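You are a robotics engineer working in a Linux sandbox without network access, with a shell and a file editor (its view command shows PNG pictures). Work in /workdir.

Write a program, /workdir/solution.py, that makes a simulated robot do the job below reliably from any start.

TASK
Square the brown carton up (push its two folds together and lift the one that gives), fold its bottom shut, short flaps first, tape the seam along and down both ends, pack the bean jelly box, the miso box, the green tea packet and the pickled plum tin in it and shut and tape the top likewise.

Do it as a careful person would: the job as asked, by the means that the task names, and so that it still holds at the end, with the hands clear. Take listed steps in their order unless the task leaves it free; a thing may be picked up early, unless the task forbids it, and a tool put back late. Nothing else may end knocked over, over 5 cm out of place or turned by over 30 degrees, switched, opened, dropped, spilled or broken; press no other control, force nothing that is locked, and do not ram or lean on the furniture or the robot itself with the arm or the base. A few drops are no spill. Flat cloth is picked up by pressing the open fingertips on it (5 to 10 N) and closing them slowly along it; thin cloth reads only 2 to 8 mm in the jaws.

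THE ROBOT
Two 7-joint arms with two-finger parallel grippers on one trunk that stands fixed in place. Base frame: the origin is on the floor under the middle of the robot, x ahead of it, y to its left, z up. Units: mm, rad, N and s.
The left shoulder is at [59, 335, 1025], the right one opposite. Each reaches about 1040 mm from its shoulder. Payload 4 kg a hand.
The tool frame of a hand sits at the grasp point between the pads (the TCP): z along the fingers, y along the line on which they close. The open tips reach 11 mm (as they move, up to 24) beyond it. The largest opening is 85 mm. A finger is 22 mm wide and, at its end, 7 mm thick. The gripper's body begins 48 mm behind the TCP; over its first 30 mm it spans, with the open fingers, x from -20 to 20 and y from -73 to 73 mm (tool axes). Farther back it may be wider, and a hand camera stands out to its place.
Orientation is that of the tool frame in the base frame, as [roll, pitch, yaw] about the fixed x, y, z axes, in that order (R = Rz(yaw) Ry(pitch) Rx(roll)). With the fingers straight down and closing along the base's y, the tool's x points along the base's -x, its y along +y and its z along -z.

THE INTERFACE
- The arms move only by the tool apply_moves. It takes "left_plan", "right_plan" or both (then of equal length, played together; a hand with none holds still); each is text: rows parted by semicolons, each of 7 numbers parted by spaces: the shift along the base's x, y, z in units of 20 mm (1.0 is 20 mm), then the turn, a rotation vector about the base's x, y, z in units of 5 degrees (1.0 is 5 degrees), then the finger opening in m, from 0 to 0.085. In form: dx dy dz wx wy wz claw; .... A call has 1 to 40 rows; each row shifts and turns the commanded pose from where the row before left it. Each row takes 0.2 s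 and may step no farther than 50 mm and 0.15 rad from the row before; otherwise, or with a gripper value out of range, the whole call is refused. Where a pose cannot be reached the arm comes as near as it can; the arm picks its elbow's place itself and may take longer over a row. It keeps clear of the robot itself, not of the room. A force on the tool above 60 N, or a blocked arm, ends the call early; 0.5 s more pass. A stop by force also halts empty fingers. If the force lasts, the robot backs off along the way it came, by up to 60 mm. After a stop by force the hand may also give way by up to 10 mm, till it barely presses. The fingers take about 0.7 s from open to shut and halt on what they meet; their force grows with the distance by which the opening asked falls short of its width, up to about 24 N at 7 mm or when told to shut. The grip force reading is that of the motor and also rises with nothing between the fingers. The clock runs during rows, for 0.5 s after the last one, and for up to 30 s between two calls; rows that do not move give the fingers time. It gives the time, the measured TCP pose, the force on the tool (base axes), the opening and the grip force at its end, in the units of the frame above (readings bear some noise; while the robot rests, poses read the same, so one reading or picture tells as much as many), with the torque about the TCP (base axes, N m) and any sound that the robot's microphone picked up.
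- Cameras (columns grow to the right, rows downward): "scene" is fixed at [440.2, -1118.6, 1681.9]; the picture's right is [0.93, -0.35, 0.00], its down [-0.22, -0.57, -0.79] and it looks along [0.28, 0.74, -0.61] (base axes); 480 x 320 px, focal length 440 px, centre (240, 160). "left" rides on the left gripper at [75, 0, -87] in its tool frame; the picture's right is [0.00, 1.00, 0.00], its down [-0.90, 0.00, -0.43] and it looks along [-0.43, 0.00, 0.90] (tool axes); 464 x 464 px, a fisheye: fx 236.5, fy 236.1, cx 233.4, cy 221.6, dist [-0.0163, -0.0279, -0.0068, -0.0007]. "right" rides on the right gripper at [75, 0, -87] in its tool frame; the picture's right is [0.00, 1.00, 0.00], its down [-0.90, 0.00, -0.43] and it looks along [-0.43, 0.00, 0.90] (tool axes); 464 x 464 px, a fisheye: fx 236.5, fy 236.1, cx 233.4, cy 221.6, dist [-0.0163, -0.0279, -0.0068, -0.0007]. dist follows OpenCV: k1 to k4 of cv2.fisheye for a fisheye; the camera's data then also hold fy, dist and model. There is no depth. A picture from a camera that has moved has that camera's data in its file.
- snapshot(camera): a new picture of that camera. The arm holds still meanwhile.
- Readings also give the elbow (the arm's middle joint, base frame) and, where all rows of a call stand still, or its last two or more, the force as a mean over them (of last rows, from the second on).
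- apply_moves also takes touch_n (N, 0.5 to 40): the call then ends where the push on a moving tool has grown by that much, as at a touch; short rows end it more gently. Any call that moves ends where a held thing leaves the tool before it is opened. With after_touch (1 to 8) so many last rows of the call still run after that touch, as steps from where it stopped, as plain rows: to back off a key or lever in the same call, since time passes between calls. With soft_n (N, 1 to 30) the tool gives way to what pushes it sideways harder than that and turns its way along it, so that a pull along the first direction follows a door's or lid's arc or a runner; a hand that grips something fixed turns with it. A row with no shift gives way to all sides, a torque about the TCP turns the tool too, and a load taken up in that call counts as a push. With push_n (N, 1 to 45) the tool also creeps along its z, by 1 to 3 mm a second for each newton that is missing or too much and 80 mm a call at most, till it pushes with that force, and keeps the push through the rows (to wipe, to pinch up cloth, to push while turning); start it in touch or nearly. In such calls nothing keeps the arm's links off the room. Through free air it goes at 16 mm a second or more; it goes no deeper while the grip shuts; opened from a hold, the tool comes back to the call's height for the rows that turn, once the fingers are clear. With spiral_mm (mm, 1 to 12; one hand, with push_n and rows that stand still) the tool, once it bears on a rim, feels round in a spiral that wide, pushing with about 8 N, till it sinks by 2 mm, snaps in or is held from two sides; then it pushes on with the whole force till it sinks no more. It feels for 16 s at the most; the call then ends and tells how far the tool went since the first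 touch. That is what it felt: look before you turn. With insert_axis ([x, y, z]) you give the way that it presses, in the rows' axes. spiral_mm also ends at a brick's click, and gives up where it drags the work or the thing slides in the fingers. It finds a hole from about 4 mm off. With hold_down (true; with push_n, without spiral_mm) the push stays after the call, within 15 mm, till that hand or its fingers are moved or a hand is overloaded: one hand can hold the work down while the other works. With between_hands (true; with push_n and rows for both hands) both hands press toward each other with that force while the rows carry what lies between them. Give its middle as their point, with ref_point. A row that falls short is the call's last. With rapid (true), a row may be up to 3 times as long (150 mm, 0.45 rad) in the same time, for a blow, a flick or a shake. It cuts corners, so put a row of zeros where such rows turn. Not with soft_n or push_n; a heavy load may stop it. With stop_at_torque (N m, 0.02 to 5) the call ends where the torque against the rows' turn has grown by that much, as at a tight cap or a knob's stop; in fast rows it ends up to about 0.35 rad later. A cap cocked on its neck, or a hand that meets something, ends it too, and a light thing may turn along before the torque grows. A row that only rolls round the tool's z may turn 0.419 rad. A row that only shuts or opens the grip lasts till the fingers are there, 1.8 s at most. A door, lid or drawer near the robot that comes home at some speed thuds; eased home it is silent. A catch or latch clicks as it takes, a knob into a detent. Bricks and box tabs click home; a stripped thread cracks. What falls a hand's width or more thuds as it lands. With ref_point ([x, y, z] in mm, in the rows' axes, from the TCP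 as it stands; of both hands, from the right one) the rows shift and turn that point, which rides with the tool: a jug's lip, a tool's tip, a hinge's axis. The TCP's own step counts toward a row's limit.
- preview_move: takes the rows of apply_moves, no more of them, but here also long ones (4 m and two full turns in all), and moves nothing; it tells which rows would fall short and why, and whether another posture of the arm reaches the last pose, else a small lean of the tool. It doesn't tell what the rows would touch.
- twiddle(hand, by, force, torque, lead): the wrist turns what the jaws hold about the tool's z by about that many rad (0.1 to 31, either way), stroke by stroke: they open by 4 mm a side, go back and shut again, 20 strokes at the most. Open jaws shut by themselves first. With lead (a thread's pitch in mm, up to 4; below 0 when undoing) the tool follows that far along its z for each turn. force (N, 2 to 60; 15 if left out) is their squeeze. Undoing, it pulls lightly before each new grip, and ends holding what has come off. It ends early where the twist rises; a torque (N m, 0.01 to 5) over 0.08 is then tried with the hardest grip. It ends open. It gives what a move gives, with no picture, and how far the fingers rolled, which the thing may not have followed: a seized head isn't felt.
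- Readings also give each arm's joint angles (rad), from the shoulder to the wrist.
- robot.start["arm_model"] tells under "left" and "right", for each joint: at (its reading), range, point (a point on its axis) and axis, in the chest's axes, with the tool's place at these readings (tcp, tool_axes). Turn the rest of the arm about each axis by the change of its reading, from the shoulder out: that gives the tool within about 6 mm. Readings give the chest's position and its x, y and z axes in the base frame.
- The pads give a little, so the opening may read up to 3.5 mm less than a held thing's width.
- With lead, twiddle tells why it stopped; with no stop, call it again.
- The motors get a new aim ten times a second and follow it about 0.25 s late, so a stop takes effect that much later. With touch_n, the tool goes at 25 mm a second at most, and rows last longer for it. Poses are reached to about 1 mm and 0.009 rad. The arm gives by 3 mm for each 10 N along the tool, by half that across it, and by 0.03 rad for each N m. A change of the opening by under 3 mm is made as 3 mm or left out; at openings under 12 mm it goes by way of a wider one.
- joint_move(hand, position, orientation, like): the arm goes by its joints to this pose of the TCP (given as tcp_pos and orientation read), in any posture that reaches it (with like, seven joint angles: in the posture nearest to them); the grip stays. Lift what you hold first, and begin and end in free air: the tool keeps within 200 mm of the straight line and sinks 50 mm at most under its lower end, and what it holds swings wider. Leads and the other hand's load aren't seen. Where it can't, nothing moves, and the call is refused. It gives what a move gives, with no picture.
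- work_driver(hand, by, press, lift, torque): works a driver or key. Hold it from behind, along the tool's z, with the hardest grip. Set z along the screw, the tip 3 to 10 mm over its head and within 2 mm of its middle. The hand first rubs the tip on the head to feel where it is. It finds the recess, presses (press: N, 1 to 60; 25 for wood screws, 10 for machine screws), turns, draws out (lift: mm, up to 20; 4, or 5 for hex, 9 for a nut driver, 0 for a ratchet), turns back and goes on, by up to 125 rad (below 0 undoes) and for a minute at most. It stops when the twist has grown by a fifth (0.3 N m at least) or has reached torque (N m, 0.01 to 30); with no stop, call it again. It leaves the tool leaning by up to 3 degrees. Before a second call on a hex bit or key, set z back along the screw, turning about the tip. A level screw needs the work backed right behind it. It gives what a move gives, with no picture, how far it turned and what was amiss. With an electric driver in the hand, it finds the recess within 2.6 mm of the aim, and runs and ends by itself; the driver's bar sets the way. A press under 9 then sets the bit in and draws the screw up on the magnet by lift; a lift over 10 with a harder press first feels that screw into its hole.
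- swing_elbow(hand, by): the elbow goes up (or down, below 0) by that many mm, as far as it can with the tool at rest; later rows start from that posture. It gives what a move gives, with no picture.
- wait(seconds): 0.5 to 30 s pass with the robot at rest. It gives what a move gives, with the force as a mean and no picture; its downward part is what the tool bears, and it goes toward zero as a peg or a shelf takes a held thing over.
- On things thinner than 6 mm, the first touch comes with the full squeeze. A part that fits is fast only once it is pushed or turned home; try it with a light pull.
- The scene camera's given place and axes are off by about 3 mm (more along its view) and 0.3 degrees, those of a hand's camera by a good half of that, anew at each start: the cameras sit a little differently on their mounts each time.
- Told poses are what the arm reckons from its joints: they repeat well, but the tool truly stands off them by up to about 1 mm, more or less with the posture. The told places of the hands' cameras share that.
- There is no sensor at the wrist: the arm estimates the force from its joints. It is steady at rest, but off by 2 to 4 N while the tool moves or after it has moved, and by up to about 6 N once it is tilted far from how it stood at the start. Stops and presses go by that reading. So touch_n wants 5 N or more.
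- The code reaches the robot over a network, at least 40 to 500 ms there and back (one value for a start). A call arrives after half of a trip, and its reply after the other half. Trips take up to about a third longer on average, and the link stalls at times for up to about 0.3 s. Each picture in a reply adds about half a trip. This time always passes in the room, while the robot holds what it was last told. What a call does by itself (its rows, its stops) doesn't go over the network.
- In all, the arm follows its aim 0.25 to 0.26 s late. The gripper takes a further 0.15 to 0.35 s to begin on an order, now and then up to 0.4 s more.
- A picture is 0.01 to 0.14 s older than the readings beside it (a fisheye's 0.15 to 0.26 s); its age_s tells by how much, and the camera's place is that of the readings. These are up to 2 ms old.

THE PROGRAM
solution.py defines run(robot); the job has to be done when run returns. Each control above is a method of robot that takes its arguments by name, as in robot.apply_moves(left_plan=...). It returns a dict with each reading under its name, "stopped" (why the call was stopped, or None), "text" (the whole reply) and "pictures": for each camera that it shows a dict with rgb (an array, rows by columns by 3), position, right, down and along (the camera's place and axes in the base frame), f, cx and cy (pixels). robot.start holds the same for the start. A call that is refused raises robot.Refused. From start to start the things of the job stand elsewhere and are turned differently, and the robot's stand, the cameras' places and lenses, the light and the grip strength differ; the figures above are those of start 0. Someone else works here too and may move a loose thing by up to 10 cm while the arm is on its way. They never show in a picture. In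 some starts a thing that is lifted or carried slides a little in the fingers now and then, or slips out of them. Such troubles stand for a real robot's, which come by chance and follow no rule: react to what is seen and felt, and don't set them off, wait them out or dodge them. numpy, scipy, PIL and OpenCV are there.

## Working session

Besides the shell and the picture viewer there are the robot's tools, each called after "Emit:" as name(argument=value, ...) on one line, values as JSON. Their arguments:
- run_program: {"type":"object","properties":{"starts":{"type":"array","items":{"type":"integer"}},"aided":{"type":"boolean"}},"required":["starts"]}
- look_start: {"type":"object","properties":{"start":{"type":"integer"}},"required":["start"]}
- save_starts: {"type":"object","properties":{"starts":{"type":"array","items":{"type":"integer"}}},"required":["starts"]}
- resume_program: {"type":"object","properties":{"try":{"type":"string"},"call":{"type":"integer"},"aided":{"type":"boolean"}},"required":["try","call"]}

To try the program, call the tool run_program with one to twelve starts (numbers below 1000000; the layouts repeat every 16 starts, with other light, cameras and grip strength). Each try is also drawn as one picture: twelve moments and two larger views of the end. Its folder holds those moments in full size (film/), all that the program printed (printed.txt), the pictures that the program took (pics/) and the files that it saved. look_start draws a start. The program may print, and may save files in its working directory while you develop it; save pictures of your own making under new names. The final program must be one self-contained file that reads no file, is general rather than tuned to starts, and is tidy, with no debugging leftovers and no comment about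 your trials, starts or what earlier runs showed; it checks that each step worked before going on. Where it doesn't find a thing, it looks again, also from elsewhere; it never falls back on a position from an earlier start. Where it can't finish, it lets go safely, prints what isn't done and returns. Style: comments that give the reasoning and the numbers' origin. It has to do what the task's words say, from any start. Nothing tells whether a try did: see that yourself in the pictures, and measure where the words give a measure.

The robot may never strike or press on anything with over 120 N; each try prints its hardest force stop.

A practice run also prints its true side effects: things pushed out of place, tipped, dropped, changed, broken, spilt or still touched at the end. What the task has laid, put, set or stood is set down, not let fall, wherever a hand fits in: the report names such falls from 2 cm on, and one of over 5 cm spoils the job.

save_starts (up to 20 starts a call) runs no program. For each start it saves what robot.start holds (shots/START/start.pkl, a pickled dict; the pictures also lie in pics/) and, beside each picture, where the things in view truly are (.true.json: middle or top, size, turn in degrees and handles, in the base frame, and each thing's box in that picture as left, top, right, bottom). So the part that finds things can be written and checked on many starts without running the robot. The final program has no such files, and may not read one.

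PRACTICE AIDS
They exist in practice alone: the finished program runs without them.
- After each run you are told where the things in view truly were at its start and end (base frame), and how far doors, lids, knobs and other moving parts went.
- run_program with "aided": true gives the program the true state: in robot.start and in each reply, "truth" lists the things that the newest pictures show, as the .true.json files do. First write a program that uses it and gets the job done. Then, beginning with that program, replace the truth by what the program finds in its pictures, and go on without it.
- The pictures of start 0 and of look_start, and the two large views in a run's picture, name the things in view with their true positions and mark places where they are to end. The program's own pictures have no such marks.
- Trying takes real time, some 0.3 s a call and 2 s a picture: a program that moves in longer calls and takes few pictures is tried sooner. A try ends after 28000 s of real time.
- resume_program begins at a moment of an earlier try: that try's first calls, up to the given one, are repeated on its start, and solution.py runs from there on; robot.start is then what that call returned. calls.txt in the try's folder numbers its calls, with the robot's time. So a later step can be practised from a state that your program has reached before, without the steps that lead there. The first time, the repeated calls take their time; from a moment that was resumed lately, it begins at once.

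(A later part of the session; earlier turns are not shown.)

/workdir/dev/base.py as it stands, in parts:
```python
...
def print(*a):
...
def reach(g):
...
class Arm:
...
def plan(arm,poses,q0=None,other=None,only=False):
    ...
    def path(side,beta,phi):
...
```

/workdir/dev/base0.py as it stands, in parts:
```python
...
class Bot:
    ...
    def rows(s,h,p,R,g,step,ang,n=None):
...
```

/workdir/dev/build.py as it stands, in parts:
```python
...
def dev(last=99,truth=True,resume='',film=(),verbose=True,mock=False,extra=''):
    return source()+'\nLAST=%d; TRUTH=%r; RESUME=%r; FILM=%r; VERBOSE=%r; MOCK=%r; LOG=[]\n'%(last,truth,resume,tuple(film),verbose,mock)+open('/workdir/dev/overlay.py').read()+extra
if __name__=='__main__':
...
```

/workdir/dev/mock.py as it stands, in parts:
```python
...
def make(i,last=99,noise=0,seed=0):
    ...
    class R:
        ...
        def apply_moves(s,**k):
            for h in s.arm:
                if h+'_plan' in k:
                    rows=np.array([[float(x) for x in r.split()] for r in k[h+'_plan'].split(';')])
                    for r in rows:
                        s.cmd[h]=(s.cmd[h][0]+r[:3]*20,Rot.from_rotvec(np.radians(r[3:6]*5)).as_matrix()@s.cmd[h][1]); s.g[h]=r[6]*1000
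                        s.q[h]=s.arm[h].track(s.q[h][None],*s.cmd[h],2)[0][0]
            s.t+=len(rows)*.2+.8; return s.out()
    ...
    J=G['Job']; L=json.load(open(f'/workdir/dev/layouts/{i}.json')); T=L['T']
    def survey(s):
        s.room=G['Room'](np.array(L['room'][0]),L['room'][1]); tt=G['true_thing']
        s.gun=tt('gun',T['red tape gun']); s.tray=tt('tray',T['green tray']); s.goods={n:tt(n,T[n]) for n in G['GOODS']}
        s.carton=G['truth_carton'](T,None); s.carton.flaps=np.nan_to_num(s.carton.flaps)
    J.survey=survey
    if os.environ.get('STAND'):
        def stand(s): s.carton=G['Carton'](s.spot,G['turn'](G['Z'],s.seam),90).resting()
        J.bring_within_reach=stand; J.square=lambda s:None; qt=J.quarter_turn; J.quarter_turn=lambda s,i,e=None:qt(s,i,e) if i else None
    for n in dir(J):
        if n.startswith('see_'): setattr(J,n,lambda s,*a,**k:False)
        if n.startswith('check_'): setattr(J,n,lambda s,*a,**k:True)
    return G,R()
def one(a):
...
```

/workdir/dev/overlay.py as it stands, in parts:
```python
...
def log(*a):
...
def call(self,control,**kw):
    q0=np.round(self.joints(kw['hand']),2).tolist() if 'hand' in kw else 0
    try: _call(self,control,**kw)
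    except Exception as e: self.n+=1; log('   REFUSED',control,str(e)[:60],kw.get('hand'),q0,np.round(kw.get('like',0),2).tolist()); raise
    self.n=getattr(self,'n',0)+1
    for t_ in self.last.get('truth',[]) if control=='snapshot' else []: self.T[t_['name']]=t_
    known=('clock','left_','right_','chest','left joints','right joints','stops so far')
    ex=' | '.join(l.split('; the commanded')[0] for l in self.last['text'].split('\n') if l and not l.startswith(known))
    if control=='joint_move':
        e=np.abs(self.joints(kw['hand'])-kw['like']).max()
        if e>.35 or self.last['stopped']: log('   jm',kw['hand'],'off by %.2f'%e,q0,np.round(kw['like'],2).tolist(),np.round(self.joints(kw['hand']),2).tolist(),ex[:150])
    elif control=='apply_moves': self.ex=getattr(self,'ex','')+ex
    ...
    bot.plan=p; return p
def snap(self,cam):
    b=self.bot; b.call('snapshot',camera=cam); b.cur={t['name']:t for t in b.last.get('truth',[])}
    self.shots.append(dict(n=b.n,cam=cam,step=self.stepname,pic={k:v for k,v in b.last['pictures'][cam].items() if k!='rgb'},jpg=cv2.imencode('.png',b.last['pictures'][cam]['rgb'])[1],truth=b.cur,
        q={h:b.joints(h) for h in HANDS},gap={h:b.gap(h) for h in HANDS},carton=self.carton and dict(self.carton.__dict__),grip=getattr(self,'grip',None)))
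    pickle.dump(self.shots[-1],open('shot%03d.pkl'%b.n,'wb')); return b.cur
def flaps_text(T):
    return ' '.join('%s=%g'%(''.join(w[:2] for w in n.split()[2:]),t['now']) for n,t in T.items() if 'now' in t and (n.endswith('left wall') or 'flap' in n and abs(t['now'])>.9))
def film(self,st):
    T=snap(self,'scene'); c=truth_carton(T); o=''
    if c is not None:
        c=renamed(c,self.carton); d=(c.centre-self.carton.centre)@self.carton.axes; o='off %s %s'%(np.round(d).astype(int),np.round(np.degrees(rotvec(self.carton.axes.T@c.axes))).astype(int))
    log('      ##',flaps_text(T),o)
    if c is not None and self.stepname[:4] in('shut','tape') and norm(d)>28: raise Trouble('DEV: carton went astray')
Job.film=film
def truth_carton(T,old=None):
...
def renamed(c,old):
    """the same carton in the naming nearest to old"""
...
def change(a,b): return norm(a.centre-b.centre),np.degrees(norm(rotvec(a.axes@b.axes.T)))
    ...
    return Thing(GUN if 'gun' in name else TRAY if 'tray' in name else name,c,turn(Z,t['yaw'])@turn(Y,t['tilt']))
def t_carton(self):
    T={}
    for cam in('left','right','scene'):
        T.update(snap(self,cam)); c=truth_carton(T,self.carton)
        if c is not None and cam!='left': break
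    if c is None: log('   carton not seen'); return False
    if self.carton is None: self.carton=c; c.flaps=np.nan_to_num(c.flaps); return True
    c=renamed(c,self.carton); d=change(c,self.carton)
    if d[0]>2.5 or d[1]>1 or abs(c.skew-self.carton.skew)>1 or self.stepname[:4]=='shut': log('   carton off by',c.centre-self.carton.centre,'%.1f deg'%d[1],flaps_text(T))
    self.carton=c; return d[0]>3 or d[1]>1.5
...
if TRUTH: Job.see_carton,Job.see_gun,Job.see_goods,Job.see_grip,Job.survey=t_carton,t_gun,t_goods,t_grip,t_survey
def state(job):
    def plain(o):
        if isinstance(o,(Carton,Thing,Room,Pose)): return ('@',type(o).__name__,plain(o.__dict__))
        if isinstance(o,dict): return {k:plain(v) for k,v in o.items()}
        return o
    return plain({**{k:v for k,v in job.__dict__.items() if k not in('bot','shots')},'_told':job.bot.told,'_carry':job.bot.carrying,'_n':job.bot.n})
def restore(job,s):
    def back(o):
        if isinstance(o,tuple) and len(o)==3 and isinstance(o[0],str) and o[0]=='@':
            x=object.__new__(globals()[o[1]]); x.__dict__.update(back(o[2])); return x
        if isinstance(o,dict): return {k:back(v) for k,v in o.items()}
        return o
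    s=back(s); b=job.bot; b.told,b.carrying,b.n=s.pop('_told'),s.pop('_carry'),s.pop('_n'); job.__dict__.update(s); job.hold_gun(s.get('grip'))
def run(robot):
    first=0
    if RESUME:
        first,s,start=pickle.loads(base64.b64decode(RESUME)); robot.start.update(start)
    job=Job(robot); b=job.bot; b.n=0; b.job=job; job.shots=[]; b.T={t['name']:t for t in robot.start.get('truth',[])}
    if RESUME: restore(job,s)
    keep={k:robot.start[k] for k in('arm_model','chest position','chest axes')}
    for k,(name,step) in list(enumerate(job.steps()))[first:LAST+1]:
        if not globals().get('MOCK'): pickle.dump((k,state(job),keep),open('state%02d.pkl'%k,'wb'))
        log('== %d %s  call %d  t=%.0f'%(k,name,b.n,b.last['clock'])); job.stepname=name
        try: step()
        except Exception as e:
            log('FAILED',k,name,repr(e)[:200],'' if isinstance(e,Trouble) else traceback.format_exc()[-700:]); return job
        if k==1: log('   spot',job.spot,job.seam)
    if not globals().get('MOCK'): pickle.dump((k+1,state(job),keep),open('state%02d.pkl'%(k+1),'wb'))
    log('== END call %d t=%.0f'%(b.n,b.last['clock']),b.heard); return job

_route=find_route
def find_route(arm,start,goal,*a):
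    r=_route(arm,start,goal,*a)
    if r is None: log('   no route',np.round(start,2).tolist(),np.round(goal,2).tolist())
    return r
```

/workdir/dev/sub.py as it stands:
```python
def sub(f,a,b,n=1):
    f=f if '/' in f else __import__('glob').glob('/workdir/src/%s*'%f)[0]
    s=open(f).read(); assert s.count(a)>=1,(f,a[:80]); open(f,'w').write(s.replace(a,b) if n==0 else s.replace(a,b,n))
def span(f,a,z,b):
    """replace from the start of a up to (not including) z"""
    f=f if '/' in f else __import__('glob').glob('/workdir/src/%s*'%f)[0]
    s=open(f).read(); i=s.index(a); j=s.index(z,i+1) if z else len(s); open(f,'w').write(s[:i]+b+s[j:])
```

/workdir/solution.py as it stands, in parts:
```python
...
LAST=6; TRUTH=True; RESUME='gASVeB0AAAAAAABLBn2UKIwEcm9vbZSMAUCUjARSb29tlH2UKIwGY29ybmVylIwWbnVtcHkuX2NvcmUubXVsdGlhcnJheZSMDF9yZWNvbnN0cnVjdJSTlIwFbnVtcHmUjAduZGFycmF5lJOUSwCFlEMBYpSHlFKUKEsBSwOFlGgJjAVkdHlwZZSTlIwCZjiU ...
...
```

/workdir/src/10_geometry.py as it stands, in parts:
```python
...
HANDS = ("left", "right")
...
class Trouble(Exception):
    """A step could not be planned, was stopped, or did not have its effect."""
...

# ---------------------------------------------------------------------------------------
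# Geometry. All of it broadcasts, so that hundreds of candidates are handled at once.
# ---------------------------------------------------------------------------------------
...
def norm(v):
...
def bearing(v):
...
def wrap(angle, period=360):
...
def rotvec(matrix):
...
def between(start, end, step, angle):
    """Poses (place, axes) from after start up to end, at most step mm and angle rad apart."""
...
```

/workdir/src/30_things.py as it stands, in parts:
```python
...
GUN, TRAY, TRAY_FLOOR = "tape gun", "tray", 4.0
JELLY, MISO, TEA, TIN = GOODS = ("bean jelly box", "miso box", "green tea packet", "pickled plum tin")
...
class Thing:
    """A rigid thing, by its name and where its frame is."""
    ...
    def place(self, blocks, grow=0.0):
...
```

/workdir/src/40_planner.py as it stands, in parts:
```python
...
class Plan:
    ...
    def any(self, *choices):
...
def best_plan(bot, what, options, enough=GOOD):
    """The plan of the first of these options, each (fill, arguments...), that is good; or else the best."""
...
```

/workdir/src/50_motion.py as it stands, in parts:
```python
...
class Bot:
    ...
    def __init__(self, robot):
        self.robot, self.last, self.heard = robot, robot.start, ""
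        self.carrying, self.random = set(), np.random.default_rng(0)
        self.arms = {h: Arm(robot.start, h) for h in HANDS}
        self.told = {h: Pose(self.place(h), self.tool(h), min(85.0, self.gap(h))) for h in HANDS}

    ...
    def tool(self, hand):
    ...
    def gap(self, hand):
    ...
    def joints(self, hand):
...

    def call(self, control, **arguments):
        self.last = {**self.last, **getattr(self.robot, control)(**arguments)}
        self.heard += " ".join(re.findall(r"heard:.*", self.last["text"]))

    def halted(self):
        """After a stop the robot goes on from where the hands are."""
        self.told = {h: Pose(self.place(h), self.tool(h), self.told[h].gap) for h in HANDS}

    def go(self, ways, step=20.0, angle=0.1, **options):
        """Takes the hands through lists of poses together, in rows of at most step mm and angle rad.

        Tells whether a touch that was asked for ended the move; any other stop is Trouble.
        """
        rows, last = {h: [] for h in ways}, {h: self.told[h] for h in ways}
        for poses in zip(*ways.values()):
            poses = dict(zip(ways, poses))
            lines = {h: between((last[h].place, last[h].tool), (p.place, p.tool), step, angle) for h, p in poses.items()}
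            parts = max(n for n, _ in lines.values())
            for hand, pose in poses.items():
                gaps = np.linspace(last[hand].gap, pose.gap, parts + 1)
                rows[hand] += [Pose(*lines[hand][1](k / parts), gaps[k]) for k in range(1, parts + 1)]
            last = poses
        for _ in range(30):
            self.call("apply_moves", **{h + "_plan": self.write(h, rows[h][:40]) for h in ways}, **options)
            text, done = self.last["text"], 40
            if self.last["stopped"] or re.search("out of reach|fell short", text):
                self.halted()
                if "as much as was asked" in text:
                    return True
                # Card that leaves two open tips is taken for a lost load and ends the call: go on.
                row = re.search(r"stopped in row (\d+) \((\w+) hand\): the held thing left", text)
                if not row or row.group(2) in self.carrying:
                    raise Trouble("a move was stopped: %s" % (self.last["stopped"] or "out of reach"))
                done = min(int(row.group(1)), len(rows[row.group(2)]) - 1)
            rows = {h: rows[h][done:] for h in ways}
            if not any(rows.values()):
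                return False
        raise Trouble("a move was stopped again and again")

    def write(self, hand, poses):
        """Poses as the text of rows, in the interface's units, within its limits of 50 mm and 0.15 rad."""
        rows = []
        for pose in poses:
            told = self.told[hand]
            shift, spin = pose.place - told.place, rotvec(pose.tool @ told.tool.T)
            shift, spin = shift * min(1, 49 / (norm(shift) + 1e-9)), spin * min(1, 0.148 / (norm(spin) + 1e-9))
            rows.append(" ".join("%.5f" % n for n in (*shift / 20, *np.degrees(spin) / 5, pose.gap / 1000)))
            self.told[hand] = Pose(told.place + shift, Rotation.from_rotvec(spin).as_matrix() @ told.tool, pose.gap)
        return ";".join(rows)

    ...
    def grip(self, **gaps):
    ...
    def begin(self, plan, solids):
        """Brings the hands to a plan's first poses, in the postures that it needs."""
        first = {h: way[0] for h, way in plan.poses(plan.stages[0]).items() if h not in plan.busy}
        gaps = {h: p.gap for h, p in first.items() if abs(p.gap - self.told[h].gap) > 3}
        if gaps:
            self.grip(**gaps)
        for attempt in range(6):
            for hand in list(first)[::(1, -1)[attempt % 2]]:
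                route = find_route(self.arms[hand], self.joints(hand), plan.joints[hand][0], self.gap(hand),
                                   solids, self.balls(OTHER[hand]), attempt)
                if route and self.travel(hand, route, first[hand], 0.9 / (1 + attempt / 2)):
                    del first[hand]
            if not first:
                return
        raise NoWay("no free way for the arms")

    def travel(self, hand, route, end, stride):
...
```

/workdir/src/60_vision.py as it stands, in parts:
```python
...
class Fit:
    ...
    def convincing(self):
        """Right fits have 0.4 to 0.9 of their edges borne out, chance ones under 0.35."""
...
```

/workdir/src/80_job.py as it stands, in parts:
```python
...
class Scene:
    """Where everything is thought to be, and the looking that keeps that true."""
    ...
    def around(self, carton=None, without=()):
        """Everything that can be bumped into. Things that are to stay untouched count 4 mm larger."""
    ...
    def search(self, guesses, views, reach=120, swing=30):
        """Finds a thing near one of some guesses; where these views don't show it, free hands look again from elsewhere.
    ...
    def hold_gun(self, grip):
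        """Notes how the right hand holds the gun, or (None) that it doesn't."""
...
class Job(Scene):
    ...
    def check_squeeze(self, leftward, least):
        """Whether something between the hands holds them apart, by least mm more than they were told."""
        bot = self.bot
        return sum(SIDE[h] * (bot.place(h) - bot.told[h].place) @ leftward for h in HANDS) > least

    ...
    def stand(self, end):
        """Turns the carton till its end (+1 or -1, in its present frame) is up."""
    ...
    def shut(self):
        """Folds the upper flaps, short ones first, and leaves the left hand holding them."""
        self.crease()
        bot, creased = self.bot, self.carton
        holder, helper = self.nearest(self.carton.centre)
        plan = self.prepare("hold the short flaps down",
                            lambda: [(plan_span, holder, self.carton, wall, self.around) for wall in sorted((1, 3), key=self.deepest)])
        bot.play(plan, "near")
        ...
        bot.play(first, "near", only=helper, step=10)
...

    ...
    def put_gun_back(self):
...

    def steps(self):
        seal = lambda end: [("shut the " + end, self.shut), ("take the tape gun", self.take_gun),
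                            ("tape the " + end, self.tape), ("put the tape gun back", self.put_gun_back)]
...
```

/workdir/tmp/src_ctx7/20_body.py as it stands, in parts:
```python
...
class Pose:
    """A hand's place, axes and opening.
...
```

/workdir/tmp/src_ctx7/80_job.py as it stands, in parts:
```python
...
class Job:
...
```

```bash
cd /workdir && cat tmp/x_cut.py tmp/v1.py tmp/v2.py tmp/v4.py dev/shots.py; ls runs | tail -30
```

```text
def geom(self):
    b=self.bot; c=self.carton; far=c.axes[:,0]; E=c.centre+Z*(HIGH/2+CARD)-far*(LONG/2+CARD)
    ax=b.tool('right')@self.grip[1].T; o=b.place('right')-ax@self.grip[0]; f=lambda p:np.round([-(o+ax@p-E)@far,(o+ax@p-E)[2]],1)
    r=f(ROLL); return 'roller%s blade%s roll gap %.1f lean %.1f'%(f(ROLLER),f(A(130.5,-24,0)),np.hypot(*r)-54 if r[1]>0 else r[0]-54,np.degrees(np.arctan2(ax[:,0]@far,-ax[2,0])))
def wallpose(self,depth,off,lean):
    c=self.carton; far=c.axes[:,0]; E=c.centre+Z*(HIGH/2+CARD)-far*(LONG/2+CARD)
    nose=-Z*cosd(lean)+far*sind(lean); side=far*cosd(lean)+Z*sind(lean); ax=np.stack([nose,side,np.cross(nose,side)],-1)
    return Pose(E-Z*depth-far*(12+off)+ax@(self.grip[0]-ROLLER),ax@self.grip[1],0)
def look_end(self,hand='left',sign=-1):
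    b=self.bot; c=self.carton; far=c.axes[:,0]*sign; S=self.around(without=['gun']); az=bearing(far)
    b.begin(best_plan(b,'look',[(plan_look,b,hand,c.centre+far*110+Z*15,S,0,(200,300),(az-55,az+55),(35,75))]),S); snap(self,hand)
def tape(self):
    bot, solids = self.bot, self.around(without=["gun"])
    plan = self.prepare("tape the seam", lambda: [(plan_tape, self.carton, self.grip, self.holding, solids)], self.see_grip, ["gun"])
    bot.play(plan, "stick", "on", step=6, angle=0.05)
    bot.play(plan, "make way", step=12)
    bot.play(plan, "brace", step=6)
    bot.play(plan, "along", step=7, angle=0.05); log(geom(self))
    bot.play(plan, "off", step=7, angle=0.05); log(geom(self)); snap(self,'scene'); snap(self,'right')
    pickle.dump((8,state(self),KEEP),open('state50.pkl','wb')); cut(self)
def cut(self):
    bot=self.bot; bot.heard=''
    for lean in range(50,34,-2):
        bot.tag='lean%d'%lean; bot.go({'right':[wallpose(self,48,-8,lean)]},step=4,angle=.03); log(geom(self))
        if 'snap' in bot.heard: break
    snap(self,'scene'); snap(self,'right')
    for d,off in((48,4),(48,15),(40,35),(-20,70)):
        bot.tag='off%d'%off; bot.go({'right':[wallpose(self,d,off,lean)]},step=5); log(geom(self))
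    snap(self,'right'); snap(self,'scene')
    bot.go({'left':[bot.told['left']+Z*40,bot.told['left'].back(70)+Z*90]})
    self.stand_back('right',['gun']); look_end(self)
Job.tape=tape
KEEP=pickle.loads(base64.b64decode(RESUME))[2]
import sys,time; sys.path.insert(0,'dev')
from data import *
rng=np.random.default_rng(0)
def views_of(g,arms,grey):
    return [View(s['pic'],np.vstack([arms[h].balls(s['q'][h],s['gap'][h]) for h in HANDS]),grey[s['cam']]) for s in g if s['cam']!='scene']
def greys(d,room):
    out={}
    for f in sorted(glob.glob(d+'/shot*.pkl'))[:2]:
        s=load(f); v=View(s['pic']); px,ok=v.project(room.corner+room.deep*rng.uniform(30,330,(3000,1))-room.leftward*rng.uniform(200,1100,(3000,1))); t=v.sample(v.tint,px[ok]); out[s['cam']]=GREY+np.median(t[norm(t)<.12],0)
    return out
def draw(views,solids,fit=None):
    ims=[]
    for v in views:
        im=np.ascontiguousarray(v.rgb[...,::-1].astype(np.uint8)); im[v.free<1e4]//=2; im[v.free<1e4,0]+=60
        w,l,_=block_edges(solids,6); p=on_blocks(solids,w,l); px,ok=v.shows(p); ok&=v.cast(p,solids)[0]>norm(p-v.place)-2.5
        for x,y in px[ok]: cv2.circle(im,(int(round(x)),int(round(y))),0,(255,255,0))
        ims.append(im)
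    return ims
if __name__=='__main__':
  rows=[]; ims=[]
  for r in sys.argv[1].split(','):
    d=rundir(r); arms=arms_of(d); room=room_of(d); grey=greys(d,room)
    for g in groups(d):
        T=truth(g); c=truth_carton(T)
        if c is None or len([s for s in g if s['cam']!='scene'])<2 or g[0]['carton'] is None: continue
        c=renamed(c,as_carton(g[0]['carton'])); t=time.time(); V=views_of(g,arms,grey); t1=time.time()
        flat=c.skew<20
        model=lambda p:c.turned(turn(Z,p[2]),c.centre+level(p[:3])).but(skew=c.skew+p[3]*(not flat)).resting().solids()
        e=rng.normal(0,1,4)*(5,5,2,2)
        f=Fit(V,model,['card']*12,e,(8,8,4,3),np.zeros((0,15)),rng); t2=time.time()
        L=likely_places(V,c.solids(),['card']*12,c.centre,120,30,rng,3); t3=time.time()
        F=[Fit(V,model,['card']*12,[*l,0],(8,8,4,3),np.zeros((0,15)),rng) for l in [L[0],(50,20,5),(-10,-40,0)]]
        print(r,g[0]['n'],g[0]['step'][:12].ljust(12),f.numbers,'sup %.2f worth %3.0f grasp %3.0f |'%(f.support,f.worth,f.grasp),np.round(L[0]).astype(int),np.round(F[0].numbers).astype(int),' '.join('%.2f/%.0f'%(x.support,x.worth) for x in F),'' if rows else '%.2f %.2f %.2f'%(t1-t,t2-t1,t3-t2)); rows.append(f.numbers)
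        if len(sys.argv)>2 and str(g[0]['n']) in sys.argv[2].split(','): ims+=draw(V,model(f.numbers))
  if ims: ims+=[ims[0]*0]*(-len(ims)%4); cv2.imwrite('tmp/m.png',np.vstack([np.hstack(ims[k:k+4]) for k in range(0,len(ims),4)]))
import sys,time; sys.path.insert(0,'dev'); sys.path.insert(0,'tmp')
from v1 import *
ims=[]
for d in sorted(glob.glob('runs/048_*')):
    if len(sys.argv)>1 and d.split('start')[1] not in sys.argv[1].split(','): continue
    arms=arms_of(d); room=room_of(d); grey=greys(d,room); g=[load(f) for f in sorted(glob.glob(d+'/shot*.pkl'))[:3]]; T=truth(g); g[0]['q']['right']=g[0]['q']['right']
    V=views_of(g,arms,grey); at=lambda a,b:room.corner+room.deep*a+room.leftward*b; t=time.time(); out=[]; none=np.zeros((0,15)); S=[]
    def one(guess,true,reach,swing,others=none,per=180):
        th,f=find(V,[guess],others,reach,swing,rng); e=th.centre-true.centre; k=2 if guess.name=='carton' else 0
        out.append('%s %.0f,%.0f,%.0f %.2f/%.0f/%.0f'%(guess.name[:7].strip(),e[0],e[1],wrap(bearing(th.axes[:,k])-bearing(true.axes[:,k]),per),f.support,f.worth,f.grasp)); S.append(th.looks()); return th
    c=Carton(at(180,-670),np.column_stack([room.leftward,Z,room.deep]),2).resting(); tc=truth_carton(T); 
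    one(c,tc,250,45)
    one(Thing(GUN,at(220,-970),turn(Z,room.yaw)).resting(),true_thing('gun',T['red tape gun']),250,60,per=360)
    tr=one(Thing(TRAY,at(150,-320),turn(Z,room.yaw)).resting(),true_thing('tray',T['green tray']),200,90)
    for n in GOODS: one(Thing(n,tr.centre,tr.axes).resting(TABLE+4),true_thing(n,T[n]),120,90,per=180 if n!=TIN else .1)
    print(d[-2:],' | '.join(out),'%.0fs'%(time.time()-t)); ims+=draw(V,np.vstack(S))
print(tc.axes,tc.centre,c.centre)
ims=ims[:8]; ims+=[ims[0]*0]*(-len(ims)%4); cv2.imwrite('tmp/m.png',np.vstack([np.hstack(ims[k:k+4]) for k in range(0,len(ims),4)]))
import sys,time; sys.path.insert(0,'dev'); sys.path.insert(0,'tmp')
from v1 import *
def work(d):
    arms=arms_of(d); room=room_of(d); grey=greys(d,room); rows=[]; none=np.zeros((0,15))
    for g in groups(d)[2:]:
        T=truth(g); c=truth_carton(T); st=g[0]['step']; jobs=[]
        if g[0]['cam']=='scene': continue
        if c is not None and g[0]['carton'] and len(g)>1: c=renamed(c,as_carton(g[0]['carton'])); jobs.append((c,g[-2:] if g[-1]['cam']!='scene' else g[:2]))
        if 'gun' in st and 'red tape gun' in T and T['red tape gun']['centre'][2]<775: jobs.append((true_thing('gun',T['red tape gun']),g))
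        if st.startswith('pack') and st[9:] in T and not (rows and rows[-1][0]==st[9:]): jobs.append((true_thing(st[9:],T[st[9:]]),g))
        for t,gg in jobs:
            V=views_of(gg,arms,grey); k=2 if t.name=='carton' and abs(t.axes[2,0])>.5 else 0
            oth=none if t.name=='carton' else np.vstack([none]+[true_thing(n,T[n]).solids() for n in GOODS if n in T and n!=t.name]+([c.but(flaps=np.nan_to_num(c.flaps)).solids()] if c is not None else []))
            err=lambda th:[*(th.centre-t.centre)[:2],wrap(bearing(th.axes[:,k])-bearing(t.axes[:,k]),180)*(t.name!=TIN),getattr(th,'skew',0)-getattr(t,'skew',0)]
            th,f=find(V,[t.moved(np.r_[heading(rng.uniform(0,360))[:2]*rng.uniform(0,100),rng.uniform(-20,20),0])],oth,120,30,rng); E=[]
            for off in (0,-.5,.5):
                for v in V: v.middle=v.middle+off
                E.append(err(t.moved(Fit(V,lambda n:t.moved(n).looks(),t.colours,np.zeros(4),(8,8,5,3),oth,rng).numbers)))
                for v in V: v.middle=v.middle-off
            rows.append((t.name,d[-2:],g[0]['n'],st,err(th),f.support,f.worth,f.grasp,E))
    return rows
from multiprocessing import Pool
R=sum(Pool(2).map(work,sorted(glob.glob('runs/048_*'))),[]); pickle.dump(R,open('tmp/v4.pkl','wb')); np.set_printoptions(precision=2)
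for n in ('carton',GUN,*GOODS):
    r=[x for x in R if x[0]==n]; e=np.array([x[4] for x in r]); good=(norm(e[:,:2])<7)&(abs(e[:,2])<5); E=np.array([x[8] for x in r])[good]
    print(n,len(r),'good',good.sum(),'rms',np.sqrt((e[good]**2).mean(0)),'mean',e[good].mean(0),'offs',np.sqrt((E[...,:2]**2).sum(2).mean(0)),'q5',np.percentile([x[5:8] for x,k in zip(r,good) if k],[0,5],axis=0).ravel())
    for x,k in zip(r,good):
        if not k: print('   ',x[1:4],np.round(x[4]),'%.2f %.0f %.0f'%x[5:8])
import sys,glob,pickle,cv2,numpy as np
# dev/shots.py RUN n1,n2,.. [scale] [crop] [cols]
rr=sys.argv[1].split('_'); d=glob.glob('/workdir/runs/%03d_*%s'%(int(rr[0]),'start'+rr[1] if rr[1:] else ''))[0]; sc=float(sys.argv[3]) if len(sys.argv)>3 else 1; k=tuple(map(int,sys.argv[4].split(','))) if len(sys.argv)>4 and sys.argv[4]!='-' else None; cols=int(sys.argv[5]) if len(sys.argv)>5 else 3
ims=[]
for n in sys.argv[2].split(','):
    s=pickle.load(open(d+'/shot%03d.pkl'%int(n),'rb')); im=cv2.imdecode(s['jpg'],1)[...,::-1]
    if k and s['cam']=='scene': im=im[k[1]:k[3],k[0]:k[2]]
    z=sc if s['cam']=='scene' or not k else 1
    im=cv2.resize(im,None,fx=z,fy=z,interpolation=cv2.INTER_CUBIC).copy(); cv2.putText(im,n+s['cam'],(3,14),0,.5,(0,255,255)); ims.append(im)
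h=max(i.shape[0] for i in ims); w=max(i.shape[1] for i in ims); ims=[np.pad(i,((0,h-i.shape[0]),(0,w-i.shape[1]),(0,0))) for i in ims]; cols=min(cols,len(ims))
while len(ims)%cols: ims.append(ims[0]*0)
cv2.imwrite('/workdir/tmp/m.png',np.vstack([np.hstack(ims[k:k+cols]) for k in range(0,len(ims),cols)]))
039_start1
040_start1
040_start4
041_start4
042_start0
042_start10
042_start13
042_start2
042_start3
043_start0
044_start0
045_start0
046_start11
047_start12
048_start0
048_start1
048_start10
048_start11
048_start12
048_start13
048_start2
048_start3
048_start4
048_start5
048_start8
048_start9
049_start4
050_start4
051_start4
052_start4
```

```bash
cd /workdir && cat > src/90_run.py <<'EOF'


def run(robot):
    job = Job(robot)
    steps = job.steps()
    for k, (name, step) in enumerate(steps):
        if not job.manage(name, step):
            job.give_up()
            print("Not done: %s." % "; ".join(name for name, _ in steps[k:]))
            return
    print("The carton is packed, and taped shut at both ends.")
EOF
python3 - <<'EOF'
import sys; sys.path.insert(0,'dev')
from sub import *
sub('80','        bot, creased = self.bot, self.carton\n','        bot = self.bot\n')
sub('80','''    def steps(self):
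''','''    def manage(self, name, step):
        """Tells whether a step got done. After trouble it is begun anew, from how things then stand."""
        for _ in range(3):
            try:
                step()
                return True
            except Trouble as trouble:
                print("As I went to %s: %s." % (name, trouble))
                with contextlib.suppress(Trouble):
                    self.bot.retreat()
        return False

    def give_up(self):
        with contextlib.suppress(Trouble):
            if self.grip:
                self.put_gun_back()

    def steps(self):
''')
sub('50','''        self.carrying, self.random = set(), np.random.default_rng(0)
''','''        self.carrying, self.random = set(), np.random.default_rng(0)
        self.trail = []     # the rows since the hands last began something, each as poses by hand
''')
sub('50','''            self.call("apply_moves", **{h + "_plan": self.write(h, rows[h][:40]) for h in ways}, **options)
            text, done = self.last["text"], 40
            if self.last["stopped"] or re.search("out of reach|fell short", text):
                self.halted()
                if "as much as was asked" in text:
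                    return True
                # Card that leaves two open tips is taken for a lost load and ends the call: go on.
                row = re.search(r"stopped in row (\\d+) \\((\\w+) hand\\): the held thing left", text)
                if not row or row.group(2) in self.carrying:
                    raise Trouble("a move was stopped: %s" % (self.last["stopped"] or "out of reach"))
                done = min(int(row.group(1)), len(rows[row.group(2)]) - 1)
''','''            self.call("apply_moves", **{h + "_plan": self.write(h, rows[h][:40]) for h in ways}, **options)
            text = self.last["text"]
            row = re.search(r"row (\\d+)", text)
            done = int(row.group(1)) - 1 if row else 40
            self.trail += [dict(zip(ways, poses)) for poses in zip(*rows.values())][:done]
            if self.last["stopped"] or re.search("out of reach|fell short", text):
                self.halted()
                if "as much as was asked" in text:
                    return True
                # Card that leaves two open tips is taken for a lost load and ends the call too: then go on.
                if not re.search("the held thing left", text):
                    raise Trouble("a move was stopped: %s" % (self.last["stopped"] or "out of reach"))
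''')
EOF
grep -rhoE "(stopped in row|row [0-9]+|fell short|out of reach)[^|]{0,160}" runs/*/log.txt | sed -E 's/[0-9]+(\.[0-9]+)?/N/g' | cut -c1-150 | sort | uniq -c | sort -rn | head -30
```

```text
     34 stopped in row N (right hand): the held thing left the tool
     11 out of reach, approached as far as the arm can: row N (row N: joint N, N at its end (N is at the shoulder); short by N mm and N rad)
      3 row N )
      2 stopped in row N (right hand): the arm was blocked; the commanded pose is now the measured one') 
      2 stopped in row N (right hand): the arm was blocked
      1 stopped in row N (right hand): the held thing left the tool; the commanded pose is now the measured one') 
      1 stopped in row N (right hand): the held thing l
      1 stopped in row N (right hand): the force on the tool passed its limit at N N (the readings are from after the stop); the commanded pose is now the mea
      1 stopped in row N (right hand): the force on the tool passed its limit at N N (the readings are from after the stop)
      1 stopped in row N (right hand): the force on the tool passed its limit at N N (the readings are f
      1 stopped in row N (right hand): the force on the tool changed by as much as was asked
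      1 stopped in row N (right hand): the force on th
      1 stopped in row N (right hand): the arm was blocked (hand on something outside); the commanded pose is now the measured one') 
      1 stopped in row N (right hand): the arm was blocked (hand on something outside)
      1 stopped in row N (left hand): the arm was blocked (upper arm on something outside); the commanded pose is now the measured one
      1 stopped in row N (left hand
      1 out of reach, approached as far as the arm can: row N (row N: the arm would meet the robot's body; short by N mm an
      1 out of reach, approached as far as the arm can: row N (row N: joint N, N at its end (N is at the shoulder); short by N mm and N ra
      1 out of reach') 
```

```bash
cd /workdir && grep -l "held thing left" runs/048_*/log.txt; grep -h "FAILED" runs/048_*/log.txt | cut -c1-200; ls runs/048_start0 | grep -v -E "shot|state"; for d in runs/048_*; do grep -H -B3 -A2 "FAILED.*held" $d/log.txt | cut -c1-220; done
```

```text
runs/048_start0/log.txt
runs/048_start10/log.txt
runs/048_start12/log.txt
runs/048_start2/log.txt
runs/048_start3/log.txt
runs/048_start4/log.txt
runs/048_start5/log.txt
runs/048_start8/log.txt
runs/048_start9/log.txt
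FAILED 10 turn the carton on its end Trouble('no way to turn the carton') 
FAILED 3 square the carton Trouble('a move was stopped: stopped in row 17 (right hand): the arm was blocked; the commanded pose is now the measured one') 
FAILED 6 shut the bottom Trouble('no way to fold a long flap') 
FAILED 6 shut the bottom Trouble('no way to fold a long flap') 
FAILED 10 turn the carton on its end Trouble('no way to turn the carton') 
FAILED 6 shut the bottom Trouble('no way to fold a long flap') 
FAILED 20 tape the top Trouble('a move was stopped: out of reach') 
FAILED 12 put it in place Trouble('the carton would not go to its place') 
FAILED 7 take the tape gun Trouble('a move was stopped: stopped in row 15 (right hand): the held thing left the tool; the commanded pose is now the measured one') 
calls.txt
film
film.png
layout.json
log.txt
pics
printed.txt
solution.py
runs/048_start9/log.txt- plan take the tape gun =1.00 1.00 1s ['r az158 ln30']
runs/048_start9/log.txt-  140   334 on        R e[0 0 1] F[ 3  1 -2] g50 
runs/048_start9/log.txt-  142   340 up        R e[0 0 1] F[ 1 -2  0] g0 stopped in row 15 (right hand): the held thing left the tool
runs/048_start9/log.txt:FAILED 7 take the tape gun Trouble('a move was stopped: stopped in row 15 (right hand): the held thing left the tool; the commanded pose is now the measured one') 
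```

View /workdir/runs/048_start9/film.png

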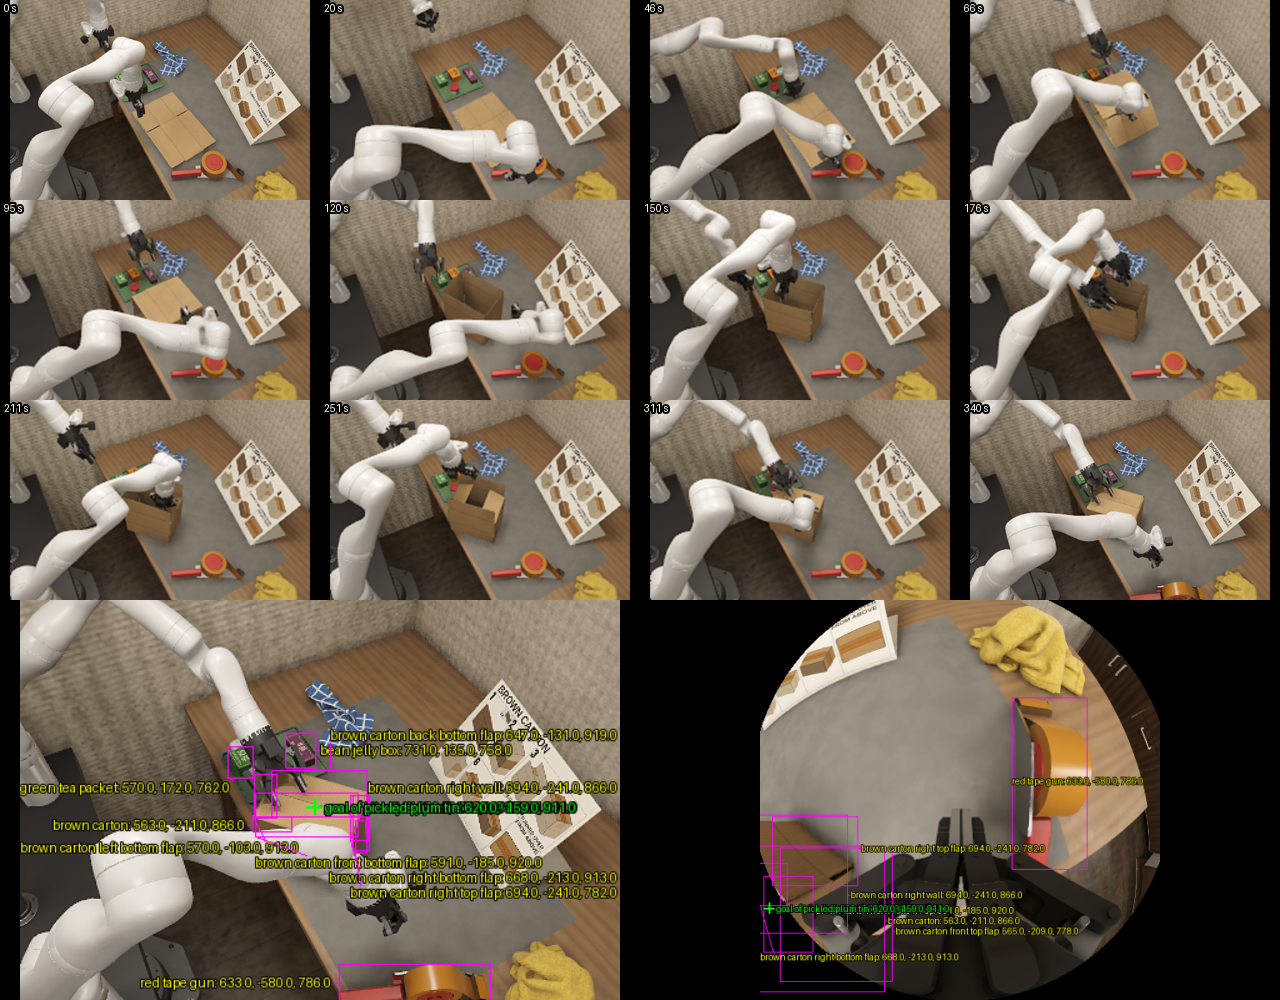

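```bash
cd /workdir && cat runs/048_start9/printed.txt | head; tail -3 runs/048_start9/calls.txt | cut -c1-200; for d in runs/048_*; do echo $d $(grep -E "^== " $d/log.txt | tail -1); done
```

```text
138 333.7 s apply_moves
139 336.0 s apply_moves
140 340.3 s apply_moves
runs/048_start0 == END call 342 t=871 heard: rip, rip, rip, ripheard: ripheard: rip, rip, rip, rip, rip, ripheard: ripheard: snapheard: rip, rip, ripheard: snap
runs/048_start1 == 10 turn the carton on its end call 165 t=417
runs/048_start10 == 3 square the carton call 7 t=12
runs/048_start11 == 6 shut the bottom call 53 t=168
runs/048_start12 == 6 shut the bottom call 74 t=215
runs/048_start13 == END call 366 t=948 heard: rip, rip, rip, rip, ripheard: ripheard: rip, rip, rip, rip, rip, ripheard: ripheard: snapheard: thud
runs/048_start2 == 10 turn the carton on its end call 164 t=460
runs/048_start3 == 6 shut the bottom call 68 t=180
runs/048_start4 == END call 349 t=884 heard: rip, rip, rip, ripheard: rip, ripheard: rip, rip, rip, rip, rip, ripheard: snapheard: rip, rip, rip, ripheard: rip, ripheard: rip, rip, rip, rip, rip, ripheard: rip, snap, ripheard: snap
runs/048_start5 == 20 tape the top call 327 t=851
runs/048_start8 == 12 put it in place call 180 t=478
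runs/048_start9 == 7 take the tape gun call 133 t=318
```

```bash
cd /workdir && python3 - <<'EOF'
import sys; sys.path.insert(0,'dev')
from sub import *
sub('10','''# ---------------------------------------------------------------------------------------
# Geometry.''','''class Slipped(Trouble):
    """A carried thing has left the fingers."""


# ---------------------------------------------------------------------------------------
# Geometry.''')
span('50','    def call(self, control','    def write(self','''    def call(self, control, **arguments):
        self.last = {**self.last, **getattr(self.robot, control)(**arguments)}
        self.heard += " ".join(re.findall(r"heard:.*", self.last["text"]))
        for hand in self.carrying:
            if self.gap(hand) < 12 or re.search(r"(%s hand\\)|^[^(]*): the held thing left" % hand, self.last["stopped"] or ""):
                self.halted()
                self.carrying, self.trail = set(), []
                raise Slipped("it slipped out of the fingers")

    def halted(self):
        """After a stop the robot goes on from where the hands are."""
        self.told = {h: Pose(self.place(h), self.tool(h), self.told[h].gap) for h in HANDS}

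    def go(self, ways, step=20.0, angle=0.1, **options):
        """Takes the hands through lists of poses together, in rows of at most step mm and angle rad.

        Tells whether a touch that was asked for ended the move; any other stop is Trouble.
        """
        rows, last = [], {h: self.told[h] for h in ways}
        for poses in zip(*ways.values()):
            poses = dict(zip(ways, poses))
            lines = {h: between((last[h].place, last[h].tool), (p.place, p.tool), step, angle) for h, p in poses.items()}
            parts = max(n for n, _ in lines.values())
            rows += [{h: Pose(*lines[h][1](t), np.interp(t, (0, 1), (last[h].gap, p.gap))) for h, p in poses.items()}
                     for t in np.linspace(0, 1, parts + 1)[1:]]
            last = poses
        while rows:
            self.call("apply_moves", **{h + "_plan": self.write(h, [row[h] for row in rows[:40]]) for h in ways}, **options)
            stop = re.search(r"(stopped in|out of reach.*?|fell short.*?) row (\\d+).*", self.last["text"])
            done = int(stop.group(2)) if stop else 40
            self.trail, rows = self.trail + rows[:done], rows[done:]
            if stop or self.last["stopped"]:
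                self.halted()
                if "as much as was asked" in self.last["text"]:
                    return True
                # Card that leaves two open tips is taken for a lost load and ends the call too: then go on.
                if "the held thing left" not in self.last["text"]:
                    raise Trouble("a move was stopped: %s" % (self.last["stopped"] or "out of reach"))
                rows = rows or self.trail[-1:]
        return False

    def retreat(self):
        """Takes the hands back along the way that they came."""
        for hands, rows in itertools.groupby(self.trail[-2::-1], key=tuple):
            rows = list(rows)
            self.carrying -= {h for h in hands if any(row[h].gap for row in rows)}
            self.go({h: [row[h] for row in rows] for h in hands}, 45, 0.14)
        self.trail = []

''')
sub('50','''        first = {h: way[0] for h, way in plan.poses(plan.stages[0]).items() if h not in plan.busy}
''','''        first = {h: way[0] for h, way in plan.poses(plan.stages[0]).items() if h not in plan.busy}
        self.trail = []
''')
sub('50','''            if not first:
                return
''','''            if not first:
                self.trail = [{h: self.told[h] for h in plan.ways}]
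                return
''')
EOF
python3 - <<'EOF'
import re
s=open('/workdir/dev/overlay.py').read()
i=s.index('def snap(self,cam):'); j=s.index('def flaps_text(T):')
s=s[:i]+'''def record(self,cam):
    b=self.bot; b.cur={t['name']:t for t in b.last.get('truth',[])}
    if b.n!=b.Tn+1: b.T={}
    b.Tn=b.n; b.T.update(b.cur)
    pickle.dump(dict(n=b.n,cam=cam,step=self.stepname,pic={k:v for k,v in b.last['pictures'][cam].items() if k!='rgb'},jpg=cv2.imencode('.png',b.last['pictures'][cam]['rgb'])[1],truth=b.cur,
        q={h:b.joints(h) for h in HANDS},gap={h:b.gap(h) for h in HANDS},state=state(self)),open('shot%03d.pkl'%b.n,'wb')); return b.cur
def snap(self,cam): self.bot.call('snapshot',camera=cam); return record(self,cam)
_view=Scene.view
def view(self,hand): v=_view(self,hand); record(self,hand); return v
Scene.view=view
'''+s[j:]
s=s.replace("    for t_ in self.last.get('truth',[]) if control=='snapshot' else []: self.T[t_['name']]=t_\n","")
s=s.replace("    except Exception as e: self.n+=1; log('   REFUSED'","    except Slipped: self.n+=1; log('   SLIPPED at call',self.n,control,self.last['stopped'],{h:(self.place(h),self.gap(h)) for h in HANDS}); raise\n    except Exception as e: self.n+=1; log('   REFUSED'")
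s=s.replace("    if c is not None and self.stepname[:4] in('shut','tape') and norm(d)>28: raise Trouble('DEV: carton went astray')\n","")
i=s.index('def t_carton(self):'); j=s.index('def state(job):')
s=s[:i]+'''def vs_truth(self,t):
    T=self.bot.T; I=lambda v:np.round(v).astype(int)
    if t.name=='carton':
        c=truth_carton(T)
        if c is None: return '(no truth)',0
        c=renamed(c,t); e=t.centre-c.centre; a=np.degrees(norm(rotvec(t.axes@c.axes.T))); df=np.abs(np.clip(c.flaps,-5,90)-np.clip(t.flaps,-5,90)).max()
        return 'err %s %.0fdeg skew %.1f/%.1f'%(I(e),a,t.skew,c.skew)+(' flaps %s/%s'%(I(t.flaps).tolist(),I(c.flaps).tolist()) if df>5 else ''),max(norm(e)/4.5,a/2,abs(t.skew-c.skew)/2,df/8)
    x=T.get({GUN:'red tape gun',TRAY:'green tray'}.get(t.name,t.name))
    if not x: return '(no truth)',0
    e=t.centre-x['centre']; a=wrap(bearing(t.axes[:,0])-x['yaw'],360 if t.name==GUN else .01 if t.name==TIN else 180)
    return 'err %s %.0fdeg tilt %g'%(I(e),a,x['tilt']),max(norm(e)/4.5,abs(a)/3)
_find=find
def find(*a):
    t,f=_find(*a); JOB[0].bot.fit='%.2f/%.0f/%.1f'%(f.support,f.worth,f.grasp)
    if not f.convincing(): log('      unconvincing',t.name,'call',JOB[0].bot.n,JOB[0].bot.fit,vs_truth(JOB[0],t)[0])
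    return t,f
JOB=[]
def watch(name,which):
    f=getattr(Scene,name)
    def g(self,*a,**k):
        old=which(self,*a); r=f(self,*a,**k); t=which(self,*a); txt,bad=vs_truth(self,t); d=change(t,old)
        if bad>1 or d[0]>6 or d[1]>3 or name=='see_flaps': log('   %s%s %s call %d moved %.0fmm %.0fdeg %s %s'%('!!'*(bad>2),name,t.name,self.bot.n,*d,txt,self.bot.fit))
        return r
    setattr(Scene,name,g)
def held_gun(self,*a):
    b=self.bot; ax=b.tool('right')@self.grip[1].T; return Thing(GUN,b.place('right')-ax@self.grip[0],ax)
_grip=Scene.see_grip
def see_grip(self):
    r=_grip(self); t=self.bot.T.get('red tape gun'); g=self.grip
    log('   grip call %d place %s slant %.0f stayed %s centre err %s'%(self.bot.n,g[0],np.degrees(np.arctan2(-g[1][2,2],g[1][0,2])),r,t and np.round((held_gun(self).centre-t['centre'])@held_gun(self).axes))); return r
_survey=Scene.survey
def survey(self):
    _survey(self); r=self.room; log('room',r.corner,r.yaw,self.greys)
    for t in [self.carton,*self.things.values()]:
        txt,bad=vs_truth(self,t)
        if bad>1: log('   survey',t.name,txt)
if not MOCK:
    watch('see_carton',lambda s,*a:s.carton); watch('see_flaps',lambda s,*a:s.carton); watch('see_thing',lambda s,n,*a:s.things[n]); Scene.see_grip=see_grip; Scene.survey=survey
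'''+s[j:]
i=s.index('def state(job):'); j=s.index('_route=find_route')
s=s[:i]+'''def state(job):
    def plain(o):
        if isinstance(o,(Carton,Thing,Room,Pose)): return ('@',type(o).__name__,plain(o.__dict__))
        if isinstance(o,dict): return {k:plain(v) for k,v in o.items()}
        return o
    return plain({**{k:v for k,v in job.__dict__.items() if k!='bot'},'_told':job.bot.told,'_carry':job.bot.carrying,'_n':job.bot.n})
def restore(job,s):
    def back(o):
        if isinstance(o,tuple) and len(o)==3 and isinstance(o[0],str) and o[0]=='@':
            x=object.__new__(globals()[o[1]]); x.__dict__.update(back(o[2])); return x
        if isinstance(o,dict): return {k:back(v) for k,v in o.items()}
        return o
    s=back(s); b=job.bot; b.told,b.carrying,b.n=s.pop('_told'),s.pop('_carry'),s.pop('_n'); job.__dict__.update(s); job.hold_gun(s.get('grip'))
_init,_steps,_run=Job.__init__,Job.steps,run
def init(job,robot):
    first=0
    if RESUME: first,s,start=pickle.loads(base64.b64decode(RESUME)); robot.start.update(start)
    _init(job,robot); b=job.bot; b.n=0; b.job=job; b.T={}; b.Tn=-1; b.fit=''; b.first=first; JOB[:]=[job]; job.stepname=''
    if RESUME: restore(job,s)
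def save(job,k,name=None):
    if not MOCK: pickle.dump((k,state(job),{x:job.bot.robot.start[x] for x in('arm_model','chest position','chest axes')}),open('state%02d.pkl'%(name or k),'wb'))
AFTER={}
def steps(job):
    def wrapped(k,name,step):
        def f():
            b=job.bot; again=job.stepname==name and getattr(b,'k',-1)==k; b.k=k
            if not again: save(job,k)
            log('== %d %s  call %d  t=%.0f%s'%(k,name,b.n,b.last['clock'],' AGAIN'*again)); job.stepname=name
            try: step()
            except Exception as e:
                log('FAILED',k,name,'call',b.n,repr(e)[:200],'' if isinstance(e,Trouble) else traceback.format_exc()[-700:]); b.fails=getattr(b,'fails',0)+1; save(job,k,50+b.fails)
                if MOCK: raise RuntimeError
                raise
            if k==1: log('   spot',job.spot,job.seam)
            if k in AFTER and not MOCK: AFTER[k](job)
        return name,f
    return [wrapped(k,*s) for k,s in enumerate(_steps(job))][job.bot.first:LAST+1]
Job.__init__,Job.steps=init,steps
print=lambda *a:log('PRINT',*a)
def run(robot):
    try: _run(robot)
    except Exception:
        if not MOCK: log('CRASH',traceback.format_exc()[-500:])
        return
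    job=JOB[0]; b=job.bot; save(job,min(LAST,98)+1); log('== END call %d t=%.0f'%(b.n,b.last['clock']),{w:b.heard.count(w) for w in('rip','snap','thud')})

'''+s[j:]
open('/workdir/dev/overlay.py','w').write(s)
s=open('/workdir/dev/mock.py').read()
s=s.replace("s.gun=tt('gun',T['red tape gun']); s.tray=tt('tray',T['green tray']); s.goods={n:tt(n,T[n]) for n in G['GOODS']}","s.things={t.name:t for t in [tt(n,T[n]) for n in ('red tape gun','green tray',*G['GOODS'])]}")
s=s.replace("J.bring_within_reach=stand; J.square=lambda s:None;","J.square=stand;")
s=s.replace("if n.startswith('see_'): setattr(J,n,lambda s,*a,**k:False)","if n.startswith('see_'): setattr(J,n,lambda s,*a,**k:90 if 0 else True)")
s=s.replace("    return G,R()","    J.see_flaps=lambda s,w:s.carton.flaps[1,w].min()\n    return G,R()")
s=s.replace("s.g[h]=r[6]*1000","s.g[h]=max(r[6]*1000,20*(h in G['JOB'][0].bot.carrying))")
open('/workdir/dev/mock.py','w').write(s)
EOF
time timeout 560 python3 dev/mock.py 0,3,10,13
```

```text
 0 spot [ 611. -116.  740.] -42.0  | == END call 256 t=791 {'rip': 0, 'snap': 0, 'thud': 0} (89s)
 3 spot [ 366.7 -573.   740. ] -21.0 5:fold=0.37 15:fold=0.50 SLID | == END call 256 t=794 {'rip': 0, 'snap': 0, 'thud': 0} (104s)
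10 spot [607.2 221.9 740. ] -30.0 2:square=0.45 3:turn=0.46 SLID SLID | == END call 244 t=748 {'rip': 0, 'snap': 0, 'thud': 0} (78s)
13 spot [627.5 200.3 740. ] -30.0 2:square=0.43 5:fold=0.58 SLID SLID | == END call 251 t=769 {'rip': 0, 'snap': 0, 'thud': 0} (79s)
real	3m3.874s
user	5m45.214s
sys	0m1.351s
```

```bash
cd /workdir && cat > tmp/x_look.py <<'EOF'

def look_end(self,hand='left',sign=-1):
    b=self.bot; c=self.carton; far=c.axes[:,0]*sign; S=self.around(); az=bearing(far)
    b.begin(best_plan(b,'look',[(plan_look,b,hand,c.centre+far*110+Z*15,S,0,(200,300),(az-55,az+55),(35,75))]),S); snap(self,hand); log('   end picture',b.n)
def tape_looks(self):
    try: look_end(self)
    except NoWay: pass
    snap(self,'scene'); log('      ##',flaps_text(self.bot.cur))
AFTER[8]=AFTER[18]=tape_looks
EOF
python3 dev/build.py --extra tmp/x_look.py
```

```text
(no output)
```

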